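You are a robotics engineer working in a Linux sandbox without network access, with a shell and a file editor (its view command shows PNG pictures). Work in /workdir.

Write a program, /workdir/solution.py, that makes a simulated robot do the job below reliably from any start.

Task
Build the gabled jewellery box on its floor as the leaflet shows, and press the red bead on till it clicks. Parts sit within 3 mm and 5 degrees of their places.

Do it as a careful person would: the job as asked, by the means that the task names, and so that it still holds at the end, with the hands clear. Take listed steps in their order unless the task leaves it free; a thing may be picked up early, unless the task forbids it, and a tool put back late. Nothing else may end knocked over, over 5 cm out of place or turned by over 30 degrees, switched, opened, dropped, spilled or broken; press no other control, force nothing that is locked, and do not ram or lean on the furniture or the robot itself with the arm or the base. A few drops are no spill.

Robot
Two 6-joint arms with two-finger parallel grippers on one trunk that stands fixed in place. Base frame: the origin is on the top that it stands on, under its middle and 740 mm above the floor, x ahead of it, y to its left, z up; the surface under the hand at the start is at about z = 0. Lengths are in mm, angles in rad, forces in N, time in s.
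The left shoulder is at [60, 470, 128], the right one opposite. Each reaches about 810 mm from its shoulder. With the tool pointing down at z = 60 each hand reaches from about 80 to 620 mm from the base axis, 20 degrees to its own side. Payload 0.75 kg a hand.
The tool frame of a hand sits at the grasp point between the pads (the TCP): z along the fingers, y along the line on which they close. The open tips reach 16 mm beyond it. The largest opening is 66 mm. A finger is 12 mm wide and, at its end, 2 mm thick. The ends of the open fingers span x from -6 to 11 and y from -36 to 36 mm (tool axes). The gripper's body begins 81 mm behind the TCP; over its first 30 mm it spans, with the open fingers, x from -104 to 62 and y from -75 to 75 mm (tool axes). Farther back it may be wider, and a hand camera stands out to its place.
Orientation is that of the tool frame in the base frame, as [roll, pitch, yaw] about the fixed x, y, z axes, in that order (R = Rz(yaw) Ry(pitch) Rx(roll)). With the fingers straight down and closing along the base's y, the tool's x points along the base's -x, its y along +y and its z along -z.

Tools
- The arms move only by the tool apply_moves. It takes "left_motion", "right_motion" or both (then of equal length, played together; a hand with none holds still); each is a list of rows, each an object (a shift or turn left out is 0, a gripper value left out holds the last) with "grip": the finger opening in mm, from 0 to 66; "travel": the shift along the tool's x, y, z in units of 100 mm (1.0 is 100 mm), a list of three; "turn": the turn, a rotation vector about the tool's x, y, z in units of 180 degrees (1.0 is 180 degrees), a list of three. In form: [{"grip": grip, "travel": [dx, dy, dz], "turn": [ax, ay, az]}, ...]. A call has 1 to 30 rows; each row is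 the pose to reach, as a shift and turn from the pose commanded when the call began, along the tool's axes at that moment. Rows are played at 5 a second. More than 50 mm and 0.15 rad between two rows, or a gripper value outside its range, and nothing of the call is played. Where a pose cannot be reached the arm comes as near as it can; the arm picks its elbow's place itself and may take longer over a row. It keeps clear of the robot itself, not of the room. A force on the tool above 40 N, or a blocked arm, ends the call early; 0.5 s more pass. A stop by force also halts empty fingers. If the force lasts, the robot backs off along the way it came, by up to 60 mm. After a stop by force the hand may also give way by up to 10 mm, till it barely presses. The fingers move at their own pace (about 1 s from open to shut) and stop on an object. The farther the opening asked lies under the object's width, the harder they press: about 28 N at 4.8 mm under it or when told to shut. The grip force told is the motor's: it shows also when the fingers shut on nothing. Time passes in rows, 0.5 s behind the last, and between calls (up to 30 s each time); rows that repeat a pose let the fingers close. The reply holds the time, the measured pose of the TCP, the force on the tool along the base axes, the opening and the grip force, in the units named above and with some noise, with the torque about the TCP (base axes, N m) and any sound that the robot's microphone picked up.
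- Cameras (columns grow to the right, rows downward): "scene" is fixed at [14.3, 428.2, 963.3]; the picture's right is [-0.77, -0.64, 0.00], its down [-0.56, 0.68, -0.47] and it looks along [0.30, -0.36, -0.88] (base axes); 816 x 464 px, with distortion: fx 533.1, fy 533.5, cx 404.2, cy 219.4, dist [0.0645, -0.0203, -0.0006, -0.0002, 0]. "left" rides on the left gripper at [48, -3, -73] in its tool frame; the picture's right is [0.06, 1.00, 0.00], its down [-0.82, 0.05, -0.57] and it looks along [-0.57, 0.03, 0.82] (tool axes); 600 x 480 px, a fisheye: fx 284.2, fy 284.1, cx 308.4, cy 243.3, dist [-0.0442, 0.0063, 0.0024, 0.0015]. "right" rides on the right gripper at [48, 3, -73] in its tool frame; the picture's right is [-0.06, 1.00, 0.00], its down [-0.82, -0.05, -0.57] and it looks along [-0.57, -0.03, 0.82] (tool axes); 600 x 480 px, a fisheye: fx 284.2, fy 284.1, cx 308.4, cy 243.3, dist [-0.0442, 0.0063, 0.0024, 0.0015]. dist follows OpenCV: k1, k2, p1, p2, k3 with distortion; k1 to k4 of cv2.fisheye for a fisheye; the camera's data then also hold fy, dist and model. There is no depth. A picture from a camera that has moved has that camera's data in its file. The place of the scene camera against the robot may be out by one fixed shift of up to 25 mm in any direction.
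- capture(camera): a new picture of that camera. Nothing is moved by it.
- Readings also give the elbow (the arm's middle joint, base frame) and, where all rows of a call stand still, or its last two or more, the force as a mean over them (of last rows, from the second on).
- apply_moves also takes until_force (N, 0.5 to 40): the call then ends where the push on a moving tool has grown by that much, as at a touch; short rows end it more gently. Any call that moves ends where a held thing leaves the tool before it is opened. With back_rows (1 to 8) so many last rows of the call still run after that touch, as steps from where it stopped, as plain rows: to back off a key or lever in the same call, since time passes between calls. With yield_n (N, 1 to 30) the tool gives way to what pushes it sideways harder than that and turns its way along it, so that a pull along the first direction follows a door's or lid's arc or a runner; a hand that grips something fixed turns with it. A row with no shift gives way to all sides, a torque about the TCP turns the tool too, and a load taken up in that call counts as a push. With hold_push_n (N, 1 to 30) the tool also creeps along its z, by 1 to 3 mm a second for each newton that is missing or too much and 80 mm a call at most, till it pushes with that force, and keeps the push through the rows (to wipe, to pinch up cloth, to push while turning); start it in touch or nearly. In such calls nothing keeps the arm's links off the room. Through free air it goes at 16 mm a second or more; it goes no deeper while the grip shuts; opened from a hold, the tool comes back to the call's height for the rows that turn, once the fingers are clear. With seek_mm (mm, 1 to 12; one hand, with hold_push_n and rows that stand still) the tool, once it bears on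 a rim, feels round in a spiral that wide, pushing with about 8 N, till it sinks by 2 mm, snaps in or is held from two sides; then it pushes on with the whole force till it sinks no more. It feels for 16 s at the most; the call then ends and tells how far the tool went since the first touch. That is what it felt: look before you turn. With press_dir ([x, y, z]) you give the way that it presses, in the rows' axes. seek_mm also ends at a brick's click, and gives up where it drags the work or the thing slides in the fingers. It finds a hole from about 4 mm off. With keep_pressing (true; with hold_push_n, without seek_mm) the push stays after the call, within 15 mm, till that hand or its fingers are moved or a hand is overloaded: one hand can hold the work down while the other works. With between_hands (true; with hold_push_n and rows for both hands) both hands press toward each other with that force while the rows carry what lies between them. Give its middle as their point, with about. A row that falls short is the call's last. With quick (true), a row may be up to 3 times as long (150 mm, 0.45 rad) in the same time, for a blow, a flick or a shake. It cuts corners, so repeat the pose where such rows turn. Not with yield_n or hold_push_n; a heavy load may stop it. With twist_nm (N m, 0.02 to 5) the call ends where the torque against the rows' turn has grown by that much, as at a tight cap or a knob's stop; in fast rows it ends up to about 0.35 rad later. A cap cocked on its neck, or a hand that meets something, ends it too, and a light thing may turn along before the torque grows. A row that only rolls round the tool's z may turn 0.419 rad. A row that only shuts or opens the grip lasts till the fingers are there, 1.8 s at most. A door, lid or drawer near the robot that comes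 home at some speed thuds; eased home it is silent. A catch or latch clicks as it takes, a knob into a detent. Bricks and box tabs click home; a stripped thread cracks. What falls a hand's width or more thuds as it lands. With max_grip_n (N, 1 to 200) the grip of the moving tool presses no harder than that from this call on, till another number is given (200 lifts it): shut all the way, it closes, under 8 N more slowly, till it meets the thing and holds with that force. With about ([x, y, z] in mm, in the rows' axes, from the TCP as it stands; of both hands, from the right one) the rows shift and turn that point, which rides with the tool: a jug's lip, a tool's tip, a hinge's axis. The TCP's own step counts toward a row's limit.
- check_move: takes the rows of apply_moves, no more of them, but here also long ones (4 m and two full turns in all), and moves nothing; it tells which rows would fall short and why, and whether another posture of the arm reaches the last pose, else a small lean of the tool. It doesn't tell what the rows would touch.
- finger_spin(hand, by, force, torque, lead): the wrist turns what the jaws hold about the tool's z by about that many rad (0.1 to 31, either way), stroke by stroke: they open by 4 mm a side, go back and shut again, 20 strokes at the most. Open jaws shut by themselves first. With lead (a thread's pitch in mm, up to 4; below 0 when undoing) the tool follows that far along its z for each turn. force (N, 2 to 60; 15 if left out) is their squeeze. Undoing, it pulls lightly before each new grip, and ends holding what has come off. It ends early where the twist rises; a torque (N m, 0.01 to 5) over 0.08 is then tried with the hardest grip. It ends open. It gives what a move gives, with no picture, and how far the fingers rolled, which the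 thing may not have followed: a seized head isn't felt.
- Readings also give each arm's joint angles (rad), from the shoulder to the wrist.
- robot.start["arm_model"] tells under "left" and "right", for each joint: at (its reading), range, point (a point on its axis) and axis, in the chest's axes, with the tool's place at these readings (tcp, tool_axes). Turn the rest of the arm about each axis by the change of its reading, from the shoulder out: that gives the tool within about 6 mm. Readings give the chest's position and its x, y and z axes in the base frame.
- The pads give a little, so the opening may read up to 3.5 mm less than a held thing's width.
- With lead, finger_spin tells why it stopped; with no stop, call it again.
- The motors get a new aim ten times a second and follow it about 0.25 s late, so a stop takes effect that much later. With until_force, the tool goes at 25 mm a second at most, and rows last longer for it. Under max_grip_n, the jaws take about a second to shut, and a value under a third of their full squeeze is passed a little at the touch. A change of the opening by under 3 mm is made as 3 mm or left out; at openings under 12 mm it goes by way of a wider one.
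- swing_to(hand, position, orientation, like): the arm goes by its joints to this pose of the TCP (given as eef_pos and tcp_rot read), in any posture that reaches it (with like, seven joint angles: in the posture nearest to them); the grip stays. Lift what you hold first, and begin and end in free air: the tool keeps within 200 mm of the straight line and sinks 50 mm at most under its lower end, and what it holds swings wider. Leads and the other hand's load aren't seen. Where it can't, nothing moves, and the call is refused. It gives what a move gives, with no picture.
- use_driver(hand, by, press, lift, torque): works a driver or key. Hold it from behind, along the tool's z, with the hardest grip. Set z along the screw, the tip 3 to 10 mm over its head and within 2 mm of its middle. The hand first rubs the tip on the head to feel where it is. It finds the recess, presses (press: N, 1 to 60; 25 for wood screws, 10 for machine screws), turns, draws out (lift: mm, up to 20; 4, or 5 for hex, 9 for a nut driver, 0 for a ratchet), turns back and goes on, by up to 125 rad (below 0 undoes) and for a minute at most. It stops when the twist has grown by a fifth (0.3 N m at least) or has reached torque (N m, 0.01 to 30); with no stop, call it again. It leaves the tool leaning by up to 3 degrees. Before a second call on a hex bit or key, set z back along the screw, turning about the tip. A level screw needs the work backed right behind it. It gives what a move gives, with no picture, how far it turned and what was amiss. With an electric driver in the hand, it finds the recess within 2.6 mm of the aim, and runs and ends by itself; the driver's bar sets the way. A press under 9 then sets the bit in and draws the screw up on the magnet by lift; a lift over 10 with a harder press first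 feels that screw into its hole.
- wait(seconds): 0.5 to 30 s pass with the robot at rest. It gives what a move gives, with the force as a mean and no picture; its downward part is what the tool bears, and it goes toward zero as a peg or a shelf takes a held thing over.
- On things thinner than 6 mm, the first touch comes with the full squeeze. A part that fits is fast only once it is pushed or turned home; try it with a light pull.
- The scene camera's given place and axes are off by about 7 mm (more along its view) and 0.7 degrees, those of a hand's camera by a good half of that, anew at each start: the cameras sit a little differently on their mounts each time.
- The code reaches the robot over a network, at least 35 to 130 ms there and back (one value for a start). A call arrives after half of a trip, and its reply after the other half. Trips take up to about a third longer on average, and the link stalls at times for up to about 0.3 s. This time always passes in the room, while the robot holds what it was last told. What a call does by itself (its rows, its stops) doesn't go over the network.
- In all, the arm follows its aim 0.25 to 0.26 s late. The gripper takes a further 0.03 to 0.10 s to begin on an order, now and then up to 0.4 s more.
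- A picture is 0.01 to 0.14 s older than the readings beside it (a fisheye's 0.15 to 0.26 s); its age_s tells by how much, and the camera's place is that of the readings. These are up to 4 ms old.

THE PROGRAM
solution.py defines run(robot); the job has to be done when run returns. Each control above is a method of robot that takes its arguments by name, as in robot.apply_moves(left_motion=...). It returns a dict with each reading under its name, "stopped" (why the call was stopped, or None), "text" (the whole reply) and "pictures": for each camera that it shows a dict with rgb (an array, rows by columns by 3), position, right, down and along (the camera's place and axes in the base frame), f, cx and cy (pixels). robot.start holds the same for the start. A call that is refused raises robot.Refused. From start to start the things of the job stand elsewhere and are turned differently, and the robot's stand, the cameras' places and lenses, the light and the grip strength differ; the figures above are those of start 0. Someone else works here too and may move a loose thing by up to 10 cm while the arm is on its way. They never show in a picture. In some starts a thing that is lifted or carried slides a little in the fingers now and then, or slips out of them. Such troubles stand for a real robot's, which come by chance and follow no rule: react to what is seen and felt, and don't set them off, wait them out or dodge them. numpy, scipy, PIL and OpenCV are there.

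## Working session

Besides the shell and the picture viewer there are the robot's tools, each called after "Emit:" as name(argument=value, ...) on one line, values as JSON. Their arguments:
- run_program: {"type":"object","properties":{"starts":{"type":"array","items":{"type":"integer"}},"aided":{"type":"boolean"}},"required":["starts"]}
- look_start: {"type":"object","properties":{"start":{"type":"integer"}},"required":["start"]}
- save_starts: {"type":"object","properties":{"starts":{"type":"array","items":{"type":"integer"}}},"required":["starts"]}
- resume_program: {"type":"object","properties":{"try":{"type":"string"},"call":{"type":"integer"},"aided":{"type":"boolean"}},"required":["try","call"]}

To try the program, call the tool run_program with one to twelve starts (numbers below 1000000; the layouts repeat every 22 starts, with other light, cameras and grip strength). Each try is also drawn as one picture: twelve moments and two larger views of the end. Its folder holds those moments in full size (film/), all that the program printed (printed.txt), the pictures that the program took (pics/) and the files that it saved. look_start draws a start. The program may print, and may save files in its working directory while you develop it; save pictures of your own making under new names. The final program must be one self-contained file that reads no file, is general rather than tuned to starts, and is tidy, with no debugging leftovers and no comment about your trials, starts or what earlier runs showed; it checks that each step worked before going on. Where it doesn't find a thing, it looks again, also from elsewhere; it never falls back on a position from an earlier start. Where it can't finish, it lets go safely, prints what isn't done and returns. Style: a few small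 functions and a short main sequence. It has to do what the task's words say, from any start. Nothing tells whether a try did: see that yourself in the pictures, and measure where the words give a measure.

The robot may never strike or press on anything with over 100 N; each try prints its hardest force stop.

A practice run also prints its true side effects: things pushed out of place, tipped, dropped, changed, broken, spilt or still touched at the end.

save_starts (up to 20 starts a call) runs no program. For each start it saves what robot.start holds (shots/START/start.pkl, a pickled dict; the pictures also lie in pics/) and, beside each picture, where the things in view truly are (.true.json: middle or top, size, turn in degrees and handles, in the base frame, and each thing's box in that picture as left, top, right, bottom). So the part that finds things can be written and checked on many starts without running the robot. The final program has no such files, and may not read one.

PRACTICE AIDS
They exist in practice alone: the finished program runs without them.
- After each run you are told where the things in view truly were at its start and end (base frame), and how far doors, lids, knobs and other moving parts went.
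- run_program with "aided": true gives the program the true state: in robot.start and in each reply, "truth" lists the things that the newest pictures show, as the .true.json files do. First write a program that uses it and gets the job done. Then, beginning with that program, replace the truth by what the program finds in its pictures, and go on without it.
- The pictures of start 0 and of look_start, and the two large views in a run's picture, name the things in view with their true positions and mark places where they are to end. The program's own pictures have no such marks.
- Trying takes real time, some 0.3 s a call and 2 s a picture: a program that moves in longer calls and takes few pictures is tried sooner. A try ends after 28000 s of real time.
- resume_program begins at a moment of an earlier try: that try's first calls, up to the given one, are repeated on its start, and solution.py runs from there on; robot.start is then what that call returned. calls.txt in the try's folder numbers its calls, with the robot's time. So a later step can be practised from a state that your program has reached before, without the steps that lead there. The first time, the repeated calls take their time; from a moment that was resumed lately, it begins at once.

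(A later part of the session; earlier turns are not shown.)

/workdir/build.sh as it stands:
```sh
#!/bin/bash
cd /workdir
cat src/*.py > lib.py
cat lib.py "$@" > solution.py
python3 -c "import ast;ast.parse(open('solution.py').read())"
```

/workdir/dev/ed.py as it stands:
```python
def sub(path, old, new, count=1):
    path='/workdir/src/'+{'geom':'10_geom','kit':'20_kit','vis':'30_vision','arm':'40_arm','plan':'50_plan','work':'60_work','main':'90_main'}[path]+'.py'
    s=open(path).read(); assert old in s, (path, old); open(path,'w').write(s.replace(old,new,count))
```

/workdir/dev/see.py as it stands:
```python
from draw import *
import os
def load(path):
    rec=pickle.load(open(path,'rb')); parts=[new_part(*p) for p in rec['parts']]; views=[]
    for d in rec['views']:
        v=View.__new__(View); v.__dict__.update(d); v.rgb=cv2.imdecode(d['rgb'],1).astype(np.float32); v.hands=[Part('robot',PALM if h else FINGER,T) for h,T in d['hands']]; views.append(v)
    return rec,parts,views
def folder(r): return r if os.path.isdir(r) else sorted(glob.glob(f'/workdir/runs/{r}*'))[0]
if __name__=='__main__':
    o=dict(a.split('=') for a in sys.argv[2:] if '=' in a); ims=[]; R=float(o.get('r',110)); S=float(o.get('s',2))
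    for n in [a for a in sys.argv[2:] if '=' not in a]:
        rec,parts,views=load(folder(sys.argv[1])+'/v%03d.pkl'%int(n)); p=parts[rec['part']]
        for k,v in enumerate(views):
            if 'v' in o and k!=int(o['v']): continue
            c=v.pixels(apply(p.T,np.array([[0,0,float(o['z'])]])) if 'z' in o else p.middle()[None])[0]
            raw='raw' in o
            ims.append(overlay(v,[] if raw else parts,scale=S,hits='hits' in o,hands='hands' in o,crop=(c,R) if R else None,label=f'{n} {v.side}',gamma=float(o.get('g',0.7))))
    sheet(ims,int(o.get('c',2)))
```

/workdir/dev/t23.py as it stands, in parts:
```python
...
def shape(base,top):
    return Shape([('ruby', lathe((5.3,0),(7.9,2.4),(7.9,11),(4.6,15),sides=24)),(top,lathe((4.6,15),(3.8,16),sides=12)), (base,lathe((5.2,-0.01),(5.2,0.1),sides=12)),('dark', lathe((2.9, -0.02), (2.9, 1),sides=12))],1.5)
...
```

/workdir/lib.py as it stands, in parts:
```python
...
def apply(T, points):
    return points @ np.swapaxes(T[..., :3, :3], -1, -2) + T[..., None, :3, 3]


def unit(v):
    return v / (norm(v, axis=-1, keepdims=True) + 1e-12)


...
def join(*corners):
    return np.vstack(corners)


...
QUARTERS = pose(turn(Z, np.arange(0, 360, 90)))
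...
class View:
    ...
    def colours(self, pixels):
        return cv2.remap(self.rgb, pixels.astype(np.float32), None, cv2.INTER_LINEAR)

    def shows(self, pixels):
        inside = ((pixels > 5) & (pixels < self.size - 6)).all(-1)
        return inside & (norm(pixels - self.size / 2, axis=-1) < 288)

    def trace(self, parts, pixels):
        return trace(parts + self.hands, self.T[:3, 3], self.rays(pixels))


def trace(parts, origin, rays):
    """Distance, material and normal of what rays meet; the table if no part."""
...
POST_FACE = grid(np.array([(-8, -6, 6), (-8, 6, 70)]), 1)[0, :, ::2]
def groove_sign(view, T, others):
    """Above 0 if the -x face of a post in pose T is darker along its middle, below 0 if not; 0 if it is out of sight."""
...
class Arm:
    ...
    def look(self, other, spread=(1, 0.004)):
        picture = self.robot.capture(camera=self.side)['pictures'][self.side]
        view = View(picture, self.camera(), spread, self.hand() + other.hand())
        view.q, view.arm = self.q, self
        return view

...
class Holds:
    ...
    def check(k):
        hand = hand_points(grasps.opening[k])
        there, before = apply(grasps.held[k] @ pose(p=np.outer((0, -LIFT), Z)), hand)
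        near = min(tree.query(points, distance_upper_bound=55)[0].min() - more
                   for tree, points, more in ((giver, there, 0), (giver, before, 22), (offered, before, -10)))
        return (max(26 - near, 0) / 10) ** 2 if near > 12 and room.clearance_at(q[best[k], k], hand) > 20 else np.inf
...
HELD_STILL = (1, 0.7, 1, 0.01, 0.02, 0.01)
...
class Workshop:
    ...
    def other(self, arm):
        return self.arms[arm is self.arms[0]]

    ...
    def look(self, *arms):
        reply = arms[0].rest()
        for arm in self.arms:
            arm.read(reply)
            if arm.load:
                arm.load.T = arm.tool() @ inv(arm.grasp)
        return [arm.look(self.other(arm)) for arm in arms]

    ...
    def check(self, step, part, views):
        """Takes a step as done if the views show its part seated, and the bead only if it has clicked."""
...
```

```bash
cd /workdir && cat src/40_arm.py; cat dev/hook.py; cat dev/x_drop2.py; cat dev/t15.py
```

```text
# ---------------------------------------------------------------- the arms

UPPER_ARM, FOREARM, HAND, BEND = 305.85, 300., 199.7, 0.196
LOWEST = np.array([-2.9, -1.7, 0.1, -2.9, 0.05, -2.9])
HIGHEST = np.array([2.9, 1.17, 3.0, 2.9, 2.1, 2.9])
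STIFFNESS = 1000. * np.array([82, 250, 250, 58, 105, 12])
RUN_UP = np.array([(-2, 4, 20), (-5, 11, 28), (-5, 11, 28), (-3, 6, 20), (-1, 1.5, 13), (0, 0, 8), (0, 0, 7), (0, 0, 7),
                   (0, 0, 3.5), (0, 0, 0)])
SLEEVE = lathe(*[(38, z) for z in range(-30, 340, 20)], sides=10)
CALIBRATION_SPREAD = np.array([80, 80, 6, 0.03, 0.03, 0.2] + [0.05] * 6 + [4, 4, 4, 0.008, 0.008, 0.008])


def chain(q):
    """Elbow, wrist and tool pose, seen from the shoulder."""
    angle = np.moveaxis(np.degrees(q), -1, 0)
    waist = turn(Z, angle[0])
    forearm = waist @ turn(Y, angle[1] + angle[2])
    R = forearm @ turn(Z, angle[3]) @ turn(Y, angle[4]) @ turn(Z, angle[5])
    elbow = (waist @ turn(Y, angle[1] + np.degrees(BEND)))[..., 2] * UPPER_ARM
    wrist = elbow + forearm[..., 2] * FOREARM
    return elbow, wrist, pose(R, wrist + R[..., 2] * HAND)


def solve_chain(T):
    """Joint angles for tool poses seen from the shoulder."""
    wrist = T[..., :3, 3] - HAND * T[..., :3, 2]
    span = norm(wrist, axis=-1)
    fold = np.arccos(np.clip((span ** 2 - UPPER_ARM ** 2 - FOREARM ** 2) / (2 * UPPER_ARM * FOREARM), -1, 1))
    lean = np.arccos(wrist[..., 2] / span) - np.arctan2(FOREARM * np.sin(fold), UPPER_ARM + FOREARM * np.cos(fold))
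    waist = np.arctan2(wrist[..., 1], wrist[..., 0])
    W = np.swapaxes(turn(Z, np.degrees(waist)) @ turn(Y, np.degrees(lean + fold)), -1, -2) @ T[..., :3, :3]
    return np.stack([waist, lean - BEND, fold + BEND, np.arctan2(W[..., 1, 2], W[..., 0, 2]),
                     np.arccos(np.clip(W[..., 2, 2], -1, 1)), np.arctan2(W[..., 2, 1], -W[..., 2, 0])], -1)


def sag_and_friction(q):
    """How far the motors' aim has to lie beyond q for the arm's weight, and to make a joint move."""
    elbow, wrist, tool = chain(q)
    load = norm((elbow + wrist + 0.5 * tool[:3, 3])[:2]) / 1000
    return np.radians([(0, -1.4 * load, -0.6, 0, -0.1, 0), (0.3, 0.15 + 0.7 * load, 0.5, 0.2, 0.2, 0.2)])


def droop(q, heading):
    sag, friction = sag_and_friction(q)
    return sag + friction * heading


def give(q, force):
    """How far the motors' aim has to lie beyond q for the tool to push with a force."""
    slopes = (chain(q + 1e-5 * np.eye(6))[2] - chain(q)[2])[:, :3, 3] / 1e-5
    return slopes @ force / STIFFNESS


class Trouble(Exception):
    """A part of the work did not go as planned."""


class Arm:
    """One arm. Its readings differ from the truth by a calibration that it learns from its own pictures."""

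    def __init__(self, robot, side):
        self.robot, self.side, self.sign = robot, side, 1 if side == 'left' else -1
        self.shoulder = pose(p=(60, 470 * self.sign, 128))
        self.mirror = np.array([-self.sign, 1, 1, -self.sign, 1, -self.sign])
        self.heading, self.bias, self.pushing, self.clicked = np.zeros(6), 0, False, False
        self.read(robot.start)
        self.aim = self.q
        self.mount = inv(self.shoulder @ chain(self.q)[2]) @ picture_pose(robot.start['pictures'][side])
        self.errors, self.sightings = np.zeros(18), []
        self.load, self.grasp, self.opening, self.setbacks = None, None, 66, 0

    def read(self, reply):
        R = Rotation.from_euler('xyz', reply[self.side + '_tcp_rot']).as_matrix()
        self.q = solve_chain(inv(self.shoulder) @ pose(R, reply[self.side + '_eef_pos']))
        self.gap, self.force = reply[self.side + '_finger_gap'], np.array(reply[self.side + '_wrist_force'])
        self.clicked |= any(sound in reply.get('text', '') for sound in ('click', 'snap'))
        return reply

    def moved(self, reply, aim):
        """Takes note of a motion's reply; a call that is cut short leaves the aim where the tool is."""
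        self.read(reply)
        self.aim = aim
        if reply['stopped'] or 'out of reach' in reply['text']:
            self.aim, self.heading, self.pushing = self.q, np.zeros(6), False
            raise Trouble(reply['stopped'] or f'the {self.side} arm fell short')
        return reply

    def root(self, errors=None):
        return pose(p=(-350, 70, 0)) @ self.shoulder @ twist((self.errors if errors is None else errors)[:6])

    def tool(self, q=None, errors=None):
        errors = self.errors if errors is None else errors
        return self.root(errors) @ chain((self.q if q is None else q) + errors[6:12])[2]

    def camera(self, q=None, errors=None):
        errors = self.errors if errors is None else errors
        return self.tool(q, errors) @ self.mount @ twist(errors[12:])

    def joints(self, T):
        return solve_chain(inv(self.root()) @ T) - self.errors[6:12]

    def learn(self, view):
        """Refits the calibration with the camera's pose that a view has given."""
        variance = inv(view.information + np.diag([1e-3] * 3 + [10] * 3)) + np.diag([0.15] * 3 + [3e-6] * 3)
        self.sightings.append((view.q, inv(view.T), np.linalg.cholesky(inv(variance)).T))
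        q, seen, weights = (np.array(column) for column in zip(*self.sightings))

        def misfit(errors):
            miss = np.einsum('nij,nj->ni', weights, untwist(seen @ self.camera(q, errors)))
            miss /= (1 + (miss * miss).sum(1, keepdims=True) / 20) ** 0.25
            return np.r_[miss.ravel(), errors / CALIBRATION_SPREAD]
        self.errors = least_squares(misfit, self.errors, x_scale=CALIBRATION_SPREAD, max_nfev=8).x

    def strain(self, q):
        """0 for an easy posture, growing toward full stretch, the joints' ends and a straight wrist; inf beyond."""
        span = (UPPER_ARM + FOREARM) * np.cos((q[..., 2] + min(self.errors[8], 0) - BEND) / 2)
        room = np.minimum(q - LOWEST, HIGHEST - q).min(-1)
        shares = np.stack([(span - 540) / 58, 1 - room / 0.25, (0.65 - q[..., 4]) / 0.4])
        return np.where(shares.max(0) < 1, (np.maximum(shares, 0) ** 2).sum(0), np.inf)

    def postures(self, T, rise=0):
        """The joint angles for tool poses, and the strain of moving between them and poses higher by rise."""
        q, raised = self.joints(T), self.joints(shifted(T, rise * Z))
        return q, np.where(np.abs(raised - q).max(-1) < 1, np.maximum(self.strain(q), self.strain(raised)), np.inf)

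    def swing(self, q):
        """Goes straight through joint space to q, in halves where the whole way is refused."""
        heading = np.clip(self.heading + (q - self.q) / 0.01, -1, 1)
        aim = q + droop(q, heading)
        T = self.shoulder @ chain(aim)[2]
        try:
            reply = self.robot.swing_to(hand=self.side, position=T[:3, 3].tolist(),
                                        orientation=Rotation.from_matrix(T[:3, :3]).as_euler('xyz').tolist(),
                                        like=np.insert(aim * self.mirror, 2, 0).tolist())
        except self.robot.Refused as refusal:
            if np.abs(q - self.q).max() < 0.3:
                raise Trouble(f'the {self.side} arm cannot swing on: {refusal}') from None
            self.swing((self.q + q) / 2)
            return self.swing(q)
        self.heading = heading
        self.moved(reply, aim)

    def play(self, aims):
        """Leads the motors' aim through these joint angles, in rows that are short enough."""
        path = [self.aim]
        for aim in aims:
            distance, angle = gap_between(chain(path[-1])[2], chain(aim)[2])
            self.heading = np.clip(self.heading + (aim - path[-1]) / sag_and_friction(aim)[1], -1, 1)
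            path += list(np.linspace(path[-1], aim, int(max(distance / 35, angle / 6)) + 2)[1:])
        for k in range(1, len(path), 30):
            steps = untwist(inv(chain(self.aim)[2]) @ chain(np.array(path[k:k + 30]))[2])
            rows = [{'travel': (x[:3] / 100).tolist(), 'turn': (x[3:] / np.pi).tolist()} for x in steps]
            self.moved(self.send(rows), path[k:k + 30][-1])

    def send(self, rows):
        try:
            return self.robot.apply_moves(**{self.side + '_motion': rows})
        except self.robot.Refused as refusal:
            raise Trouble(f'the {self.side} arm cannot move on: {refusal}') from None

    def follow(self, poses, pushes=0):
        """Goes through poses, allowing for sag and friction, and for the forces with which the tool is to push."""
        last, heading, aims = self.q, self.heading, []
        if not self.pushing:
            self.bias = self.aim - last - droop(last, heading)
        for q, push in zip(self.joints(poses), np.broadcast_to(pushes, (len(poses), 3))):
            heading = np.clip(heading + (q - last) / 0.003, -1, 1)
            aims.append(q + droop(q, heading) + self.bias + give(q, push))
            last = q
        self.pushing = np.any(push)
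        self.play(aims)

    def slide(self, T, push=0):
        """Goes along a straight line to T."""
        distance, angle = gap_between(self.tool(), T)
        count = int(min(max(distance / 15, angle / 4) + 1, 30))
        self.follow(between(self.tool(), T, np.arange(1, count + 1) / count), push)

    def back_off(self, way):
        self.slide(shifted(self.tool(), way))

    def aim_for(self, T):
        """The motors' aim for a pose nearby, if sag and friction stay as they are."""
        return self.aim + self.joints(T) - self.q

    def aim_along(self, way):
        """The motors' aim that shifts the tool, and does not turn it."""
        shift = chain(self.joints(shifted(self.tool(), way)))[2] - chain(self.q)[2]
        return solve_chain(shifted(chain(self.aim)[2], shift[..., :3, 3]))

    def outward(self):
        return unit((self.tool() - self.root())[:3, 3] * [1, 1, 0])

    def around(self, aim, offsets):
        """Aims at offsets from an aim, which are given outward from the shoulder, across, and up."""
        T = chain(aim)[2]
        out = unit(T[:3, 3] * [1, 1, 0])
        return solve_chain(shifted(T, offsets @ np.array([out, np.cross(Z, out), Z])))

    def come_down(self, aim):
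        """Backs off, up and aside, and comes in to an aim, so that the joints' friction acts alike each time."""
        self.play([self.aim_along(12 * Z), *self.around(aim, RUN_UP)])

    def sink(self, way):
        self.play(self.aim_along(np.outer((0.3, 0.6, 0.85, 1), way)))

    def stir(self, way, radius):
        """Goes round in a spiral about an aim that is shifted by way; a part that has caught on a rim slips in."""
        radii, angles = radius * np.r_[np.linspace(0.4, 1, 9), np.linspace(1, 0, 17)], np.arange(26) * np.pi / 3
        self.play(self.around(self.aim_along(way), np.c_[radii * np.sin(angles), radii * np.cos(angles), 0 * radii]))

    def bear(self, force):
        """Lets the blocked tool bear straight down with this force."""
        change = give(self.q, (self.force - force * Z) * [0.5, 0.5, 1])
        self.play(self.aim + np.outer((0.25, 0.5, 0.75, 1), change))
        self.rest()
        sag, friction = sag_and_friction(self.q)
        self.heading = np.clip((self.aim - self.q - sag) / friction, -1, 1)

    def grip(self, opening):
        self.read(self.send([{'grip': float(opening)}]))

    def rest(self, seconds=0.5):
        self.heading = 0.85 * self.heading
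        return self.read(self.robot.wait(seconds=seconds))

    def look(self, other, spread=(1, 0.004)):
        picture = self.robot.capture(camera=self.side)['pictures'][self.side]
        view = View(picture, self.camera(), spread, self.hand() + other.hand())
        view.q, view.arm = self.q, self
        return view

    def hand(self):
        return hand_parts(self.tool(), self.gap)

    def forearm(self, q):
        """Points on a sleeve round the forearm."""
        elbow, wrist, _ = chain(q + self.errors[6:12])
        axis = unit(wrist - elbow)
        side = unit(np.cross(axis, Z))
        return apply(self.root() @ pose(np.c_[side, np.cross(axis, side), axis], elbow), SLEEVE)


# ================================================================ development hooks
import pickle, time, os, sys, traceback
np.set_printoptions(precision=2, suppress=True, linewidth=220)
DEV = dict(n=0, t=0, k=0, log=[]); TRUTH = []
LOG = open('log.txt', 'w')
def say(*a):
    print('%4d %5.0f' % (DEV['n'], DEV['t']), *a, file=LOG, flush=True)
def fmt(x, d=1): return '[' + ' '.join('%.*f' % (d, v) for v in x) + ']'
def dpose(A, B):
    """B against A in world axes"""
    return fmt(B[:3, 3] - A[:3, 3]) + fmt(np.degrees(Rotation.from_matrix(B[:3, :3] @ A[:3, :3].T).as_rotvec()))
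class Spy:
    def __init__(s, robot): s._r = robot; s.start = robot.start; s.Refused = robot.Refused
    def __getattr__(s, name):
        f = getattr(s._r, name)
        def call(**kw):
            try: r = f(**kw)
            except Exception as e:
                say('REFUSED', name, e); raise
            DEV['n'] += 1; DEV['t'] = r.get('t', DEV['t'])
            extra = [l for l in r['text'].split('\n') if not any(l.startswith(p) for p in ('t:', 'left_', 'right_', 'chest'))]
            if name != 'capture' and (r['stopped'] or any(w in l for l in extra for w in ('reach', 'sound', 'heard', 'click', 'thud', 'left the', 'short', 'touch', 'slid', 'push'))): say('   >>', name, r['stopped'], ' | '.join(extra)[:400])
            if r.get('truth'): DEV['truth'] = r['truth']; TRUTH.append((DEV['n'], r['truth']))
            return r
        return call
def wrap(cls, name, after=None, before=None):
    f = getattr(cls, name)
    def g(*a, **k):
        b = before(*a, **k) if before else None
        r = f(*a, **k)
        if after: after(r, b, *a, **k)
        return r
    setattr(cls, name, g)
def keep(tag, views, parts):
    DEV['k'] += 1
    rec = dict(tag=tag, n=DEV['n'], parts=[(p.kind, p.T) for p in parts], views=[dict(rgb=cv2.imencode('.png', v.rgb.astype(np.uint8))[1], focus=v.focus, centre=v.centre, lens=v.lens, T=v.T, expected=v.expected, spread=v.spread, size=v.size, side=v.arm.side, q=v.q,
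          hands=[(h.shape is PALM, h.T) for h in v.hands], edges={k: v.edges[k] for k in ('found', 'good', 'owner') if k in v.edges} if hasattr(v, 'edges') else {}) for v in views])
    return rec
_locate = Workshop.locate
def locate(self, part, views, frame, spread, supports={}):
    T0 = part.T; before = [(p.kind, p.T) for p in self.parts]; q = -1
    try:
        q = _locate(self, part, views, frame, spread, supports); return q
    finally:
        rec = keep('locate', views, self.parts); rec.update(part=self.parts.index(part), before=before, frame=frame, spread=spread, supports=[self.parts.index(p) for p in supports], props=list(supports.values()), fixed=[self.parts.index(p) for p in self.fixed])
        pickle.dump(rec, open('v%03d.pkl' % DEV['k'], 'wb'))
        step = DEV.get('step'); G = step.goals[gap_between(part.T, step.goals)[1].argmin()] if step else part.T
        near = step and step.kind == part.kind and norm((G - part.T)[:2, 3]) < 40
        say('  v%03d %s q%.2f' % (DEV['k'], part.kind, q), 'd%.1f/%.1f' % gap_between(T0, part.T), ('OFF ' + fmt(-step.misses(part, step.offset() @ G).mean(0) - step.depth * Z) + dpose(G, part.T).split(']')[1] + ']') if near else '', ' '.join('%.2f/%.1f' % (v.match, gap_between(v.expected, v.T)[0]) for v in views))
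Workshop.locate = locate
def _slid(r, b, arm, T, *a, **k): say('    slide', arm.side[0], 'miss', dpose(T, arm.tool()), 'F', fmt(arm.force, 0), 'gap %.1f' % arm.gap)
def _shifted(r, b, arm, way, *a, **k): say('    shift', arm.side[0], fmt(way), 'miss', dpose(shifted(b, way), arm.tool()), 'F', fmt(arm.force, 0))
wrap(Arm, 'follow', lambda r, b, arm, P, *a: _slid(r, b, arm, P[-1])); wrap(Arm, 'stir', lambda r, b, arm, d, rad: say('    stir', fmt(d), 'F', fmt(arm.force, 0))); wrap(Arm, 'sink', lambda r, b, arm, d: say('    sink', fmt(d), 'F', fmt(arm.force, 0)))
wrap(Arm, 'grip', lambda r, b, arm, o: say('    grip', arm.side[0], o, 'gap %.1f' % arm.gap, 'moved', dpose(b, arm.tool())), lambda arm, o: arm.tool())
def _describe(T):
    z = T[:3, 2]; return 'az%.0f t%.0f' % (np.degrees(np.arctan2(z[1], z[0])), np.degrees(np.arccos(min(1, -z[2]))))
def _plan(self, p, step):
    g = p.grasp
    say('PLAN', p.purpose, p.part.kind, p.arm.side, 'from', 'hand' if p.arm.load else 'OTHER' if self.holder() else fmt(p.part.middle(), 0) + ' ' + _describe(p.part.T @ g.start), 'pad', fmt(apply(g.held, PAD[None])[0], 0), 'SCOOP %.0f' % gap_between(g.start, g.held)[1] if g.opening == SCOOP else '',
        '' if p.goal is None else '-> ' + fmt(new_part(p.part.kind, p.goal).middle(), 0) + ' ' + _describe(p.goal @ g.held), 'cost %.2f' % p.cost, 'cpu %.0f' % time.process_time())
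wrap(Workshop, 'carry_out', None, _plan)
wrap(Workshop, 'examine', lambda r, b, self, arm, step: say('EXAMINED pad', fmt(apply(arm.grasp, PAD[None])[0], 0), 'change %.1f/%.1f' % gap_between(b @ pose(p=PAD), arm.grasp @ pose(p=PAD))), lambda self, arm, step: arm.grasp)
wrap(Workshop, 'watch', lambda r, b, self, arm, *a: say('  watch', fmt(self.other(arm).camera()[:3, 3], 0), _describe(self.other(arm).tool())))
def _found(r, b, self, views):
    pickle.dump(dict(keep('survey', views, self.parts), truth=TRUTH[-14:], fixed=[self.parts.index(p) for p in self.fixed], before=[(p.kind, p.T) for p in b]), open('survey%03d.pkl' % DEV['k'], 'wb'))
    say('found', DEV['k'], ' '.join('%s%s%s' % (p.kind, fmt(p.middle(), 0), fmt(p.T[2, :3])) for p in self.parts if p not in b), 'missing', self.missing(), 'cpu %.0f' % time.process_time())
wrap(Arm, 'bear', lambda r, b, arm, f: say('    bear', f, 'F', fmt(arm.force, 0), 'moved', dpose(b, arm.tool()), 'gap %.1f' % arm.gap, arm.clicked), lambda arm, f: arm.tool())
_search = search
def search(kind, evidence, spots):
    part, q = _search(kind, evidence, spots)
    if len(evidence.views) < 5:
        pickle.dump(dict(keep('inspect', evidence.views, evidence.parts + [part]), part=len(evidence.parts), truth=TRUTH[-3:]), open('v%03d.pkl' % DEV['k'], 'wb'))
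        say('  v%03d INSPECT' % DEV['k'], kind, 'q%.2f' % q, fmt(part.middle()), 'up', fmt(part.T[2, :3], 2), 'gain', fmt([evidence.gain(new_part(kind, part.T @ T)) for T in [pose(), *TWINS.get(kind, ())]], 0), 'cpu %.0f' % time.process_time())
    return part, q
wrap(Workshop, 'find_missing', _found, lambda self, views: list(self.parts))
def _stop(t):
    if STOP and not 'left the tool' in str(t): raise RuntimeError(t)
wrap(Workshop, 'recover', None, lambda self, t, step: (say('TROUBLE', repr(t)[:100], ' <- '.join(f.name for f in traceback.extract_tb(t.__traceback__)[::-1] if f.name not in ('g', 'build', 'work_on')), fmt(self.arms[0].tool()[:3, 3], 0), fmt(self.arms[1].tool()[:3, 3], 0)), _stop(t)))
def snapshot(shop, steps, k, name=None):
    ix = lambda p: None if p not in shop.parts else shop.parts.index(p)
    pickle.dump(dict(n=DEV['n'], k=k, parts=[(p.kind, p.T) for p in shop.parts], fixed=[ix(p) for p in shop.fixed], steps=[ix(s.part) for s in steps], seats=[s.seat for s in steps], unsure=[ix(p) for p in shop.unsure if p in shop.parts],
                     arms=[{a: ix(v) if a == 'load' else v for a, v in arm.__dict__.items() if a != 'robot'} for arm in shop.arms]), open(name or 'state%02d.pkl' % k, 'wb'))
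    if not name: say('STEP', k, steps[k].kind if k < len(steps) else 'end')
def restore(robot, path):
    s = pickle.load(open(path, 'rb')); shop = Workshop.__new__(Workshop); shop.arms = []
    shop.parts = [new_part(*p) for p in s['parts']]; shop.fixed = [shop.parts[i] for i in s['fixed']]; shop.strays = set()
    shop.unsure = {shop.parts[i] for i in s['unsure']} if 'unsure' in s else {p for p in shop.parts if p not in shop.fixed and p.kind in ('insert', 'panel', 'beam', 'bead')}
    for d in s['arms']:
        arm = Arm.__new__(Arm); arm.__dict__.update(dict(clicked=False, pushing=False, opening=66, setbacks=0, bias=0), **d); arm.robot = robot; arm.mirror = np.array([-arm.sign, 1, 1, -arm.sign, 1, -arm.sign]); shop.arms.append(arm)
        arm.load = None if arm.load is None else shop.parts[arm.load]
    steps = instructions()
    for step, i in zip(steps, s['steps']): step.part = None if i is None else shop.parts[i]
    for k, step in enumerate(steps): step.seat = s['seats'][k] if 'seats' in s else step.part and step.part.T
    DEV['n'] = s['n']
    return shop, steps
class Enough(Exception): pass
def _work(self, step):
    k = DEV['steps'].index(step)
    if k >= LAST: snapshot(self, DEV['steps'], k); raise Enough
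    if DEV.get('step') is not step: snapshot(self, DEV['steps'], k); DEV['step'] = step
    elif step.efforts > 3: snapshot(self, DEV['steps'], k, 'act%04d.pkl' % DEV['n'])
    if step.efforts > MOST: raise Enough
wrap(Workshop, 'work_on', None, _work)
wrap(Workshop, 'calibrate', lambda views, b, self: say('calibrated', ['%.2f' % v.match for v in views], 'cpu %.0f' % time.process_time()))
_build, _run = build, run
def build(shop, steps):
    DEV['steps'] = steps; _build(shop, steps); snapshot(shop, steps, len(steps))
def failed(e): say(' <- '.join('%s:%d' % (f.name, f.lineno) for f in traceback.extract_tb(e.__traceback__)[::-1]), repr(e)); print('FAILED', DEV['n'], repr(e))
def run(robot):
    robot = Spy(robot)
    try:
        if RESUME: build(*restore(robot, RESUME))
        else: _run(robot)
        print('calls', DEV['n'], DEV['t'])
    except Exception as e: failed(e)

# ---- practice: whole job, but some parts are let fall at a random point of their real route
_travel = Workshop.travel
def travel(self, arm, q):
    k = DEV['steps'].index(DEV['step']) if DEV.get('step') else -1
    if 'drops' not in DEV and arm.load:
        rng = DEV['rng'] = np.random.default_rng(SEED + int(abs(arm.robot.start['right_eef_pos'][0]) * 10))
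        DEV['drops'] = [int(rng.choice(group)) for group in DROPS]; say('will drop', DEV['drops'])
    if not (arm.load and k in DEV['drops']): return _travel(self, arm, q)
    DEV['drops'].remove(k)
    route = self.route(arm, q)
    if route is None: raise Trouble('no way')
    stops = [arm.q] + route
    qs = np.concatenate([np.linspace(a, b, 21)[1:] for a, b in zip(stops, stops[1:])]); P = arm.tool(qs)[:, :3, 3]
    s = np.r_[0, np.cumsum(norm(np.diff(P, axis=0), axis=1))]; i = int(np.searchsorted(s, DEV['rng'].uniform(0.1, 0.85) * s[-1]))
    for w in route[:i // 20]: arm.swing(w)
    arm.swing(qs[i]); arm.load.T = arm.tool() @ inv(arm.grasp)
    say('DROP', arm.load.kind, 'at', fmt(arm.load.middle(), 0), 'of', len(route), 'swings, length %.0f' % s[-1]); print('drop', arm.load.kind, end='; ')
    arm.grip(40); raise Trouble('left the tool (practice)')
Workshop.travel = travel
from st import *
import importlib.util
def shop_of(run,k,name=None):
    s = pickle.load(open(folder(run)+'/'+(name or 'state%02d.pkl'%k), 'rb')); shop = Workshop.__new__(Workshop); shop.arms = []
    shop.parts = [new_part(*p) for p in s['parts']]; shop.fixed = [shop.parts[i] for i in s['fixed']]; shop.unsure=set(); shop.strays=set()
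    for d in s['arms']:
        arm = Arm.__new__(Arm); arm.__dict__.update(dict(opening=66,setbacks=0),**d); shop.arms.append(arm); arm.load=None if arm.load is None else shop.parts[arm.load]
    steps = instructions()
    for j,(step, i) in enumerate(zip(steps, s['steps'])):
        step.part = None if i is None else shop.parts[i]; step.seat = s['seats'][j] if 'seats' in s else step.part and step.part.T
    return shop,steps
def show(p,shop):
    g=p.grasp
    return f"{p.purpose} {p.arm.side} from {'hand' if p.arm.load else 'OTHER' if shop.holder() else describe(p.part.T@g.start)} pad {apply(g.held,PAD[None])[0].round()} {'SCOOP %.0f'%gap_between(g.start,g.held)[1] if g.opening==SCOOP else ''} "+('' if p.goal is None else f"-> {new_part(p.part.kind,p.goal).middle().round()} {describe(p.goal@g.held)}")+f" c{p.cost:.2f}"
if __name__=='__main__':
    for kind in PINCHES:
        t=time.time(); print(kind,len(usual_grasps(kind)),len(all_grasps(kind)),len(scoops(kind)),'%.1fs'%(time.time()-t))
    for k in range(16):
        shop,steps=shop_of(sys.argv[1],k); step=steps[k]; t=time.time()
        parts=[p for p in shop.parts if p.kind==step.kind and p not in shop.fixed]
        p=shop.plan(step,parts); t=time.time()-t
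        can=[direct_plan([Holds(Room(a,shop.without(p.part)),p.part,usual_grasps(step.kind))],step.goals,step.depth+HOVER) for a in shop.arms]
        print(k,step.kind,show(p,shop),'%.1fs'%t,['%.1f'%c.cost if c else '-' for c in can])
```

```bash
cd /workdir/dev && cat ed.py st.py t46.py t49.py; cat lg; ls ../runs | tail -12
```

```text
def sub(path, old, new, count=1):
    path='/workdir/src/'+{'geom':'10_geom','kit':'20_kit','vis':'30_vision','arm':'40_arm','plan':'50_plan','work':'60_work','main':'90_main'}[path]+'.py'
    s=open(path).read(); assert old in s, (path, old); open(path,'w').write(s.replace(old,new,count))
from see import *
def state(run,k):
    s = pickle.load(open(folder(run)+'/state%02d.pkl'%k, 'rb')); shop = Workshop.__new__(Workshop); shop.arms = []
    for d in s['arms']:
        arm = Arm.__new__(Arm); arm.__dict__.update(d); shop.arms.append(arm)
    shop.parts = [new_part(*p) for p in s['parts']]; shop.fixed = [shop.parts[i] for i in s['fixed']]
    steps = instructions()
    for j,(step, i) in enumerate(zip(steps, s['steps'])):
        step.part = None if i is None else shop.parts[i]; step.seat = s['seats'][j] if 'seats' in s else step.part and step.part.T
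    return shop,steps
def describe(T):
    z=T[:3,2]; return 'az%.0f t%.0f %s'%(np.degrees(np.arctan2(z[1],z[0])),np.degrees(np.arccos(min(1,-z[2]))),'^' if T[2,0]>0.05 else 'v')
"""groove contrast (mean of lands) + flip gain, also on upright posts of known turn"""
from see import *
def contrast(view, T, others):
    points = apply(T, grid(np.array([(-8, -6, 6), (-8, 6, 70)]), 1)[0, :, ::2]); back = view.T[:3, 3] - points; pixel = view.pixels(points)
    shown = view.shows(pixel) & (unit(back) @ -T[:3, 0] > 0.35) & (view.trace(others, pixel.reshape(-1, 2))[0].reshape(pixel.shape[:2]) > norm(back, axis=-1) - 2)
    light = np.log(view.colours(pixel).sum(-1) + 20)[:, shown.all(0)]
    if light.shape[1] < 6: return None
    return np.median(light[[0,1,-2,-1]].mean(0) - light[4:9].mean(0)), np.median(np.minimum(light[:2].mean(0), light[-2:].mean(0)) - light[4:9].mean(0))
G,P,F=[],[],[]
for d in sorted(glob.glob('/workdir/runs/042*')):
    for f in sorted(glob.glob(d+'/v*.pkl'))[:34]:
        r=pickle.load(open(f,'rb'))
        if r['parts'][r['part']][0]!='post' or r['tag']!='locate' or len(r['views'])<2 or 'start24' in d: continue
        if tuple(r['spread']) in (HELD_STILL,): continue
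        rec,parts,views=load(f); p=parts[rec['part']]; others=[o for o in parts if o is not p]
        for k,T in enumerate(p.T@QUARTERS):
            for v in views:
                c=contrast(v,T,others)
                if c: (G if k in (0,3) else P).append(c)
        if len(F)<40: ev=Evidence(views,others); F.append(ev.gain(p)-ev.gain(new_part('post',p.T@pose(turn(X,180),76*Z)@QUARTERS[3])))
for name,a in (('groove',G),('plain',P)): print(name,len(a),np.percentile(a,[0,2,10,50,90,98,100],axis=0).T.round(2))
print(np.sort(F).round())
for run in ('037','042_start24/','043'):
    for d in sorted(glob.glob(f'/workdir/runs/{run}*')):
      for f in sorted(glob.glob(d+'/v*.pkl'))[:100]:
        r=pickle.load(open(f,'rb'))
        if r['parts'][r['part']][0]!='post' or not (r['tag']=='inspect' or tuple(r['spread'])==LOOSELY_HELD): continue
        rec,parts,views=load(f); p=parts[rec['part']]; others=[o for o in parts if o is not p]
        ev=Evidence(views,others)
        print(f[14:], r['tag'][:3], ' | '.join(' '.join('%.2f'%c[0] for c in [contrast(v,T,others) for v in views] if c) for T in p.T@QUARTERS), 'flip %.0f'%(ev.gain(p)-ev.gain(new_part('post',p.T@pose(turn(X,180),76*Z)@QUARTERS[3]))))
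"""as_grooved on the checks after release (known right) and with a wrong start; pre-grasp looks"""
from see import *
ok=bad=det=tot=0
for d in sorted(glob.glob('/workdir/runs/04[23]*'))+sorted(glob.glob('/workdir/runs/038*')):
    for f in sorted(glob.glob(d+'/v*.pkl'))[:42]:
        r=pickle.load(open(f,'rb'))
        if r['parts'][r['part']][0]!='post' or r['tag']!='locate' or tuple(r['spread'])!=(2, 2, 3, 0.03, 0.03, 0.05): continue
        rec,parts,views=load(f); p=parts[rec['part']]; others=[o for o in parts if o is not p]
        res=[gap_between(as_grooved(views,new_part('post',p.T@Q),others),p.T)[1]<5 for Q in QUARTERS]
        if not all(res): print(f[14:],res,np.round([sum(groove_sign(v,T,others) for v in views) for T in p.T@QUARTERS],2))
        tot+=1
print(tot)
for run in ('043_start0','043_start4'):
    out=[]
    for f in sorted(glob.glob(folder(run)+'/v*.pkl'))[:135]:
        r=pickle.load(open(f,'rb'))
        if r['tag']!='locate' or len(r['views'])!=1: continue
        rec,parts,views=load(f); T1=parts[rec['part']].T; parts=[new_part(*p) for p in rec['before']]; p=parts[rec['part']]; T0=p.T
        for v in views: v.T=v.expected
        q,=fit(views,parts,{p:(sight_frame(views[0],p),IN_SIGHT)},(12,8,5,3),[parts[i] for i in rec['fixed']])
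        out.append('%s %s q%.2f %.1f/%.1f (was %.1f)'%(f[-7:-4],p.kind[:5],q,*gap_between(T0,p.T),gap_between(T0,T1)[0]))
    print('; '.join(out))
#!/bin/bash
# lg RUN [from-step [to-step]]: compact log
f=$(ls -d /workdir/runs/${1%/} /workdir/runs/${1%/}* 2>/dev/null | head -1)/log.txt
awk -v a=${2:-0} -v b=${3:-99} '/ STEP /{k=$4} k>=a && k<=b' $f | grep -v -E "${SKIP:-grip|watch|slide}" | sed -E 's/^ *([0-9]+) +[0-9]+ +/\1 /; s/ (long |short )?[a-z]+ q/ q/; s/OFF //' | cut -c1-${W:-150}
043_start4
043_start9
044_start27
044_start28
044_start29
044_start30
044_start31
044_start32
045_start1
045_start16
045_start18
045_start8
```

```bash
cd /workdir/dev && export OMP_NUM_THREADS=1 && cat > t50.py <<'E'
"""groove contrast against the face's width in pixels, on posts of known turn"""
from see import *
def contrast(view, T, others):
    points = apply(T, POST_FACE)
    back, pixels = view.T[:3, 3] - points, view.pixels(points)
    free = view.trace(others, pixels.reshape(-1, 2))[0].reshape(points.shape[:2]) > norm(back, axis=-1) - 2
    shown = (free & view.shows(pixels) & (unit(back) @ T[:3, 0] < -0.15)).all(0)
    if shown.sum() < 6: return None
    light = np.log(view.colours(pixels).sum(-1) + 20)[:, shown]
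    along = unit(pixels[0, -1] - pixels[0, 0]); d = (pixels[-1] - pixels[0])[shown]
    width = np.abs(d[:,0]*along[1]-d[:,1]*along[0]).mean()
    return np.median(light[[0, 1, -2, -1]].mean(0) - light[4:9].mean(0)), width, -(unit(back) @ T[:3, 0])[:, shown].mean(), shown.sum()
G,P=[],[]
for d in sorted(glob.glob('/workdir/runs/04[24]*')):
    if 'start24' in d: continue
    for f in sorted(glob.glob(d+'/v*.pkl'))[:40]:
        r=pickle.load(open(f,'rb'))
        if r['parts'][r['part']][0]!='post' or r['tag']!='locate' or tuple(r['spread']) in (HELD_STILL,): continue
        rec,parts,views=load(f); p=parts[rec['part']]; others=[o for o in parts if o is not p]
        for k,T in enumerate(p.T@QUARTERS):
            for v in views:
                c=contrast(v,T,others)
                if c: (G if k in (0,3) else P).append(c)
pickle.dump((G,P),open('/tmp/gp.pkl','wb'))
for name,a in (('groove',np.array(G)),('plain',np.array(P))):
    for lo,hi in ((0,8),(8,12),(12,16),(16,22),(22,30),(30,99)):
        s=a[(a[:,1]>=lo)&(a[:,1]<hi)]
        if len(s): print(name,'w',lo,hi,len(s),np.percentile(s[:,0],[0,5,25,50,75,95,100]).round(2))
    for lo,hi in ((0.15,0.35),(.35,.5),(.5,.7),(.7,1)):
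        s=a[(a[:,2]>=lo)&(a[:,2]<hi)]
        if len(s): print(name,'cos',lo,hi,len(s),np.percentile(s[:,0],[0,5,25,50,75,95,100]).round(2))
for f in sorted(glob.glob(folder('045_start18')+'/v*.pkl'))[24:50]:
    r=pickle.load(open(f,'rb'))
    if r['parts'][r['part']][0]!='post': continue
    rec,parts,views=load(f); p=parts[rec['part']]; others=[o for o in parts if o is not p]
    print(f[-7:-4], r['tag'][:3], ' | '.join(' '.join('%.2f(%.0f,%.1f)'%c[:3] for c in [contrast(v,T,others) for v in views] if c) for T in p.T@QUARTERS))
E
timeout 550 python3 t50.py
```

```text
groove w 0 8 36 [0.6  0.69 0.81 0.86 0.95 1.02 1.07]
groove w 12 16 77 [0.48 0.61 0.77 0.93 1.02 1.13 1.18]
groove w 16 22 58 [0.66 0.98 1.11 1.21 1.37 1.55 1.64]
groove w 22 30 32 [0.71 0.75 0.92 1.08 1.26 1.5  1.75]
groove w 30 99 138 [0.06 0.32 0.65 0.84 1.02 1.32 1.62]
groove cos 0.15 0.35 36 [0.6  0.69 0.81 0.86 0.95 1.02 1.07]
groove cos 0.5 0.7 25 [0.71 0.73 0.82 1.08 1.2  1.42 1.48]
groove cos 0.7 1 280 [0.06 0.39 0.76 0.95 1.13 1.43 1.75]
plain w 0 8 67 [-0.06 -0.03  0.03  0.08  0.15  0.26  0.32]
plain w 8 12 24 [-0.07 -0.06  0.    0.12  0.18  0.21  0.28]
plain w 12 16 1 [-0.19 -0.19 -0.19 -0.19 -0.19 -0.19 -0.19]
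plain w 16 22 45 [-0.24 -0.2  -0.17 -0.13 -0.08  0.09  0.11]
plain w 22 30 22 [-0.18 -0.15 -0.11 -0.05 -0.03  0.    0.01]
plain w 30 99 33 [-0.15 -0.14 -0.12 -0.1  -0.08 -0.07 -0.05]
plain cos 0.15 0.35 54 [-0.06 -0.03  0.02  0.07  0.11  0.24  0.32]
plain cos 0.35 0.5 55 [-0.15 -0.13 -0.03  0.06  0.16  0.25  0.31]
plain cos 0.5 0.7 37 [-0.18 -0.14 -0.12 -0.1  -0.08 -0.06 -0.05]
plain cos 0.7 1 46 [-0.24 -0.2  -0.17 -0.13 -0.08  0.09  0.11]
027 loc 0.94(16,0.8) | 0.31(9,0.4) |  | 1.52(28,0.7)
028 loc  |  |  | 0.51(28,0.9)
029 ins  |  | 0.44(21,0.6) 0.74(6,0.3) 0.43(18,0.8) | 0.34(6,0.2) 0.78(16,0.9)
030 loc  |  |  | 0.51(28,0.9)
031 ins  | 0.52(7,0.4) | 0.47(21,0.6) 0.80(6,0.3) 0.73(16,0.9) | 0.30(6,0.2) 0.82(16,0.9)
032 loc  |  |  | 0.52(28,0.9)
033 ins  | 0.78(18,0.7) 0.50(14,0.5) 0.39(22,0.4) | 0.26(12,0.5) | 
034 loc  |  |  | 0.50(27,0.9)
035 ins  | 0.77(18,0.7) 0.53(14,0.5) 0.39(22,0.4) | 0.35(12,0.5) | 
036 loc  |  |  | 0.49(28,0.9)
037 ins  | 0.57(7,0.4) | 0.49(21,0.6) 0.82(6,0.3) 0.74(16,0.9) | 0.24(6,0.2) 0.77(16,0.9)
038 loc 0.48(25,0.8) |  |  | 
039 loc 0.54(34,0.7) |  |  | 0.04(17,0.9)
040 loc  |  | -0.17(24,0.8) | 
041 loc 1.02(10,0.6) |  | -0.12(34,0.8) | -0.03(12,0.7)
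042 loc 1.14(10,0.6) |  | -0.07(34,0.8) | 0.08(12,0.7)
043 loc 1.12(9,0.5) |  | -0.12(34,0.8) | 0.06(11,0.6)
044 loc 1.04(9,0.5) |  | -0.10(34,0.8) | 0.07(11,0.6)
045 loc 1.12(9,0.5) |  | -0.09(34,0.8) | 0.05(11,0.6)
046 loc 1.12(9,0.5) |  | -0.09(34,0.8) | 0.08(11,0.6)
047 loc 1.09(9,0.5) |  | -0.07(27,0.7) | 0.06(11,0.6)
```

```bash
cd /workdir/dev && export OMP_NUM_THREADS=1 && cat > /tmp/e.py <<'E'
from ed import sub
sub('plan','''        harm = z / 60 + np.maximum(abs(x + 30) - 60, 0) / 20 + 3 * ((abs(x) < 80) & (abs(y) < 120))
''','''        cluttered = np.isfinite(self.things.query(np.stack([x, y, 0 * z + 48], -1), distance_upper_bound=33)[0])
        harm = abs(z) / 60 + np.maximum(abs(x + 30) - 60, 0) / 20 + 3 * ((abs(x) < 80) & (abs(y) < 120)) + cluttered
''')
sub('plan','which count more up high, near the board\'s edges and over the box."""','which count more up high, near the board\'s edges and over other things."""')
sub('vis','''    """Above 0 if the -x face of a post in pose T is darker along its middle, below 0 if not; 0 if it is out of sight."""''',
'''    """Up to 1 if the -x face of a post in pose T is darker along its middle, down to -1 if not; 0 if it is out of sight."""''')
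sub('vis','''    return min(np.median(light[[0, 1, -2, -1]].mean(0) - light[4:9].mean(0)) - 0.18, 0.4)
''','''    contrast = np.median(light[[0, 1, -2, -1]].mean(0) - light[4:9].mean(0))
    width = np.abs((pixels[-1] - pixels[0])[shown] @ (unit(pixels[0, -1] - pixels[0, 0])[::-1] * [1, -1])).mean()
    return np.clip((contrast - 0.26) / 0.15, -1, 1) * np.clip((width - 6) / 10, 0, 1)
''')
sub('vis','[0.15, 0, 0, 0]','[0.3, 0, 0, 0]')
E
PYTHONPATH=. python3 /tmp/e.py && cd .. && ./build.sh && cd dev && cat > t51.py <<'E'
from see import *
for d in sorted(glob.glob('/workdir/runs/04[2345]*')):
    out=[]
    for f in sorted(glob.glob(d+'/v*.pkl'))[:60]:
        r=pickle.load(open(f,'rb'))
        if r['parts'][r['part']][0]!='post' or r['tag']!='locate' or tuple(r['spread'])!=(2, 2, 3, 0.03, 0.03, 0.05): continue
        rec,parts,views=load(f); p=parts[rec['part']]; others=[o for o in parts if o is not p]
        s=np.array([sum(groove_sign(v,T,others) for v in views) for T in p.T@QUARTERS]); s=s+np.roll(s,1)
        out.append('%s:%.1f'%(f[-7:-4],s[0]-s[1:].max()))
    print(d[14:],*out)
E
timeout 550 python3 t51.py
```

```text
042_start19 008:1.0 015:1.0 024:0.7 032:0.0
042_start22 009:1.0 016:1.0 024:0.7 031:0.0
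042_start23 009:1.0 018:1.0 026:0.7 033:0.0
042_start24 013:1.0 022:1.0 029:0.8
042_start25 013:1.0 020:1.0 030:0.7 037:0.0
042_start26 009:1.0 017:1.0 025:0.8 033:0.0
043_start0 015:0.4 023:1.0 030:0.9 037:0.0
043_start13 008:1.0 017:1.0 025:1.0 038:0.7
043_start4 010:1.0 018:1.0 028:1.0 040:-1.8
043_start9 012:1.0 020:1.0 027:0.9 037:-0.5
044_start27 009:1.0 017:1.0 025:1.0 033:0.0
044_start28 010:1.0 018:1.0 025:1.0 033:0.0
044_start29 008:1.0 016:0.0 023:1.0 031:0.0
044_start30 010:1.0 018:1.0 026:1.0 034:0.0
044_start31 008:1.0 016:1.0 024:1.0 031:0.0
044_start32 008:1.0 018:1.0 026:1.0 033:0.0
045_start1 008:1.0 017:1.0
045_start16 008:1.0 016:1.0 029:0.9
045_start18 008:1.0 019:1.0 027:0.9 047:-0.5
045_start8 009:1.0 017:1.0 025:1.0 039:0.5
```

```bash
cd /workdir/dev && cat > /tmp/e.py <<'E'
from ed import sub
sub('work','''        with contextlib.suppress(Lost):
            self.check(step, part, self.look(arm, self.other(arm)))
''','''        if step.kind != 'post' or step.efforts == 1:
            with contextlib.suppress(Lost):
                self.check(step, part, self.look(arm, self.other(arm)))
''')
E
PYTHONPATH=. python3 /tmp/e.py; cd ..; SKIP="grip|shift|sink|bear" W=190 dev/lg 045_start18 3 3 | head -70; cat dev/see.py
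```

```text
241 STEP 3 post
241 PLAN hold post right from [-109 -74 20] az10 t1 pad [0 0 38]   cost 3.27 cpu 215
247 v028 q0.69 d0.7/0.5  0.77/0.4
248 slide r miss [-1.5 0.2 0.6][-0.2 0.0 -0.5] F [2 1 2] gap 28.0
249 slide r miss [2.2 3.8 7.5][1.0 -1.1 0.2] F [-2 -3 17] gap 28.0
250 slide r miss [-0.7 -1.9 -0.6][-0.1 0.1 0.2] F [-0 0 -4] gap 28.0
250 TROUBLE Lost('the post is not where it was') reach_for <- take <- carry_out [-89 551 269] [-107 -76 81]
262 v029 INSPECT q0.60 [-109.1 -74.0 20.0] up [1.00 -0.02 -0.00] gain [6485 6476 5635 5644 5908 5895 5051 5064] cpu 239
262 PLAN hold post right from [-109 -74 20] az15 t1 pad [0 0 38]   cost 3.33 cpu 240
267 v030 q0.69 d0.7/0.6  0.78/0.6
268 slide r miss [-1.4 2.0 1.0][0.3 -0.1 -0.2] F [1 1 3] gap 28.0
269 slide r miss [3.3 4.0 7.3][1.4 -1.1 0.1] F [-1 1 16] gap 28.0
270 slide r miss [0.6 -1.3 -1.4][-0.2 0.0 0.1] F [-0 0 -4] gap 28.0
270 TROUBLE Lost('the post is not where it was') reach_for <- take <- carry_out [-91 552 268] [-105 -75 80]
283 v031 INSPECT q0.62 [-109.0 -74.1 19.7] up [1.00 -0.01 0.00] gain [6204 6145 5562 5621 5485 5520 4938 4903] cpu 261
283 PLAN hold post right from [-109 -74 20] az-5 t0 pad [0 0 38]   cost 3.35 cpu 262
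288 v032 q0.69 d0.8/0.3  0.77/0.6
289 slide r miss [-0.9 -0.0 0.1][-0.2 0.3 -0.2] F [0 2 2] gap 28.0
290 slide r miss [4.6 4.7 8.3][1.4 -1.0 0.0] F [1 0 16] gap 28.0
291 slide r miss [-0.3 -1.8 -0.1][0.1 -0.2 0.1] F [-1 -1 -4] gap 28.0
291 TROUBLE Lost('the post is not where it was') reach_for <- take <- carry_out [-91 552 268] [-104 -75 82]
303 v033 INSPECT q0.79 [-109.1 -73.7 20.0] up [-0.02 -1.00 -0.00] gain [6530 5808 5394 6117 5203 5932 5495 4766] cpu 278
303 PLAN hold post right from [-109 -74 20] az19 t1 pad [0 0 38]   cost 3.28 cpu 279
307 v034 q0.90 d0.6/0.6  0.86/0.4
308 slide r miss [0.9 -0.4 -0.6][0.2 -0.0 0.1] F [-1 2 2] gap 28.0
309 slide r miss [4.5 3.5 7.7][1.2 -0.9 -0.2] F [0 2 15] gap 28.0
310 slide r miss [-1.3 -0.7 -0.2][-0.2 0.2 -0.1] F [1 -1 -4] gap 28.0
310 TROUBLE Lost('the post is not where it was') reach_for <- take <- carry_out [-91 552 269] [-105 -75 82]
322 v035 INSPECT q0.79 [-109.1 -73.8 20.0] up [-0.02 -1.00 -0.00] gain [6485 5807 5412 6090 5204 5894 5477 4787] cpu 295
322 PLAN hold post right from [-109 -74 20] az20 t1 pad [0 0 38]   cost 3.27 cpu 296
326 v036 q0.68 d0.7/0.6  0.76/0.4
327 slide r miss [1.1 -0.2 0.7][0.1 -0.1 0.1] F [0 1 2] gap 28.0
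328 slide r miss [3.5 3.9 7.8][1.2 -0.8 0.1] F [-0 -0 14] gap 28.0
329 slide r miss [-1.6 -0.9 -0.7][0.1 0.3 -0.3] F [-1 -1 -4] gap 28.0
329 TROUBLE Lost('the post is not where it was') reach_for <- take <- carry_out [-91 552 269] [-107 -75 81]
341 v037 INSPECT q0.64 [-108.9 -74.1 19.8] up [1.00 -0.01 0.00] gain [6129 6110 5583 5603 5513 5517 4982 4978] cpu 317
341 PLAN hold post right from [-109 -74 20] az-3 t0 pad [0 0 10]   cost 3.35 cpu 319
346 v038 q0.64 d0.5/0.0  0.75/0.3
347 slide r miss [-0.5 0.4 -0.2][0.2 0.0 -0.3] F [1 2 2] gap 28.0
348 slide r miss [-1.0 -0.7 -0.2][-0.1 0.2 0.0] F [-1 2 9] gap 28.0
350 slide r miss [0.1 -1.5 1.4][-0.3 0.0 0.3] F [-1 -0 -5] gap 15.1
356 v039 q0.58 d1.0/0.7  0.65/0.3 0.58/0.6
356 EXAMINED pad [1 0 10] change 1.0/0.7
356 PLAN seat post left from OTHER pad [0 0 64]  -> [-41 80 64] az-0 t40 cost 0.61 cpu 321
359 REFUSED swing_to it found no way there; nothing moved
360 REFUSED swing_to it found no way there; nothing moved
361 REFUSED swing_to it found no way there; nothing moved
365 v040 q0.64 d1.2/1.9  0.43/0.3
366 slide l miss [2.2 0.1 -0.6][-0.1 0.1 0.5] F [9 -8 -1] gap 28.0
367 slide l miss [-0.7 0.6 0.2][0.0 -0.1 0.3] F [8 -7 -3] gap 28.0
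370 slide r miss [-1.2 0.3 -3.8][-1.0 0.1 0.3] F [-1 0 -4] gap 28.0
375 watch [86 -76 194] az130 t44
378 v041 q0.64 d2.4/2.4 [-2.9 -3.1 37.9][-2.4 2.2 0.0] 0.74/0.8 0.66/0.6
382 v042 q0.62 d0.2/0.2 [-0.5 -2.4 19.6][-0.5 -0.1 -0.1] 0.76/0.7 0.66/0.6
386 v043 q0.62 d0.1/0.1 [0.4 1.6 2.8][-0.1 -0.2 -0.3] 0.74/0.8 0.67/0.6
390 v044 q0.62 d0.2/0.1 [0.2 1.2 3.5][-0.0 -0.1 -0.3] 0.74/1.0 0.66/0.6
394 v045 q0.60 d0.3/0.4 [-0.1 0.7 -5.4][0.1 -0.4 -0.8] 0.76/0.9 0.67/0.6
398 v046 q0.64 d0.4/0.4 [-0.4 0.0 -10.6][0.3 -0.2 -0.9] 0.76/0.8 0.67/0.7
400 slide l miss [-1.1 0.7 -2.4][-0.1 0.4 0.4] F [-0 -0 -4] gap 28.3
403 v047 q0.53 d1.1/1.0 [-0.8 0.8 -11.0][0.3 0.5 0.9] 0.71/0.7 0.63/0.6
from draw import *
import os
def load(path):
    rec=pickle.load(open(path,'rb')); parts=[new_part(*p) for p in rec['parts']]; views=[]
    for d in rec['views']:
        v=View.__new__(View); v.__dict__.update(d); v.rgb=cv2.imdecode(d['rgb'],1).astype(np.float32); v.hands=[Part('robot',PALM if h else FINGER,T) for h,T in d['hands']]; views.append(v)
    return rec,parts,views
def folder(r): return r if os.path.isdir(r) else sorted(glob.glob(f'/workdir/runs/{r}*'))[0]
if __name__=='__main__':
    o=dict(a.split('=') for a in sys.argv[2:] if '=' in a); ims=[]; R=float(o.get('r',110)); S=float(o.get('s',2))
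    for n in [a for a in sys.argv[2:] if '=' not in a]:
        rec,parts,views=load(folder(sys.argv[1])+'/v%03d.pkl'%int(n)); p=parts[rec['part']]
        for k,v in enumerate(views):
            if 'v' in o and k!=int(o['v']): continue
            c=v.pixels(apply(p.T,np.array([[0,0,float(o['z'])]])) if 'z' in o else p.middle()[None])[0]
            raw='raw' in o
            ims.append(overlay(v,[] if raw else parts,scale=S,hits='hits' in o,hands='hands' in o,crop=(c,R) if R else None,label=f'{n} {v.side}',gamma=float(o.get('g',0.7))))
    sheet(ims,int(o.get('c',2)))
```

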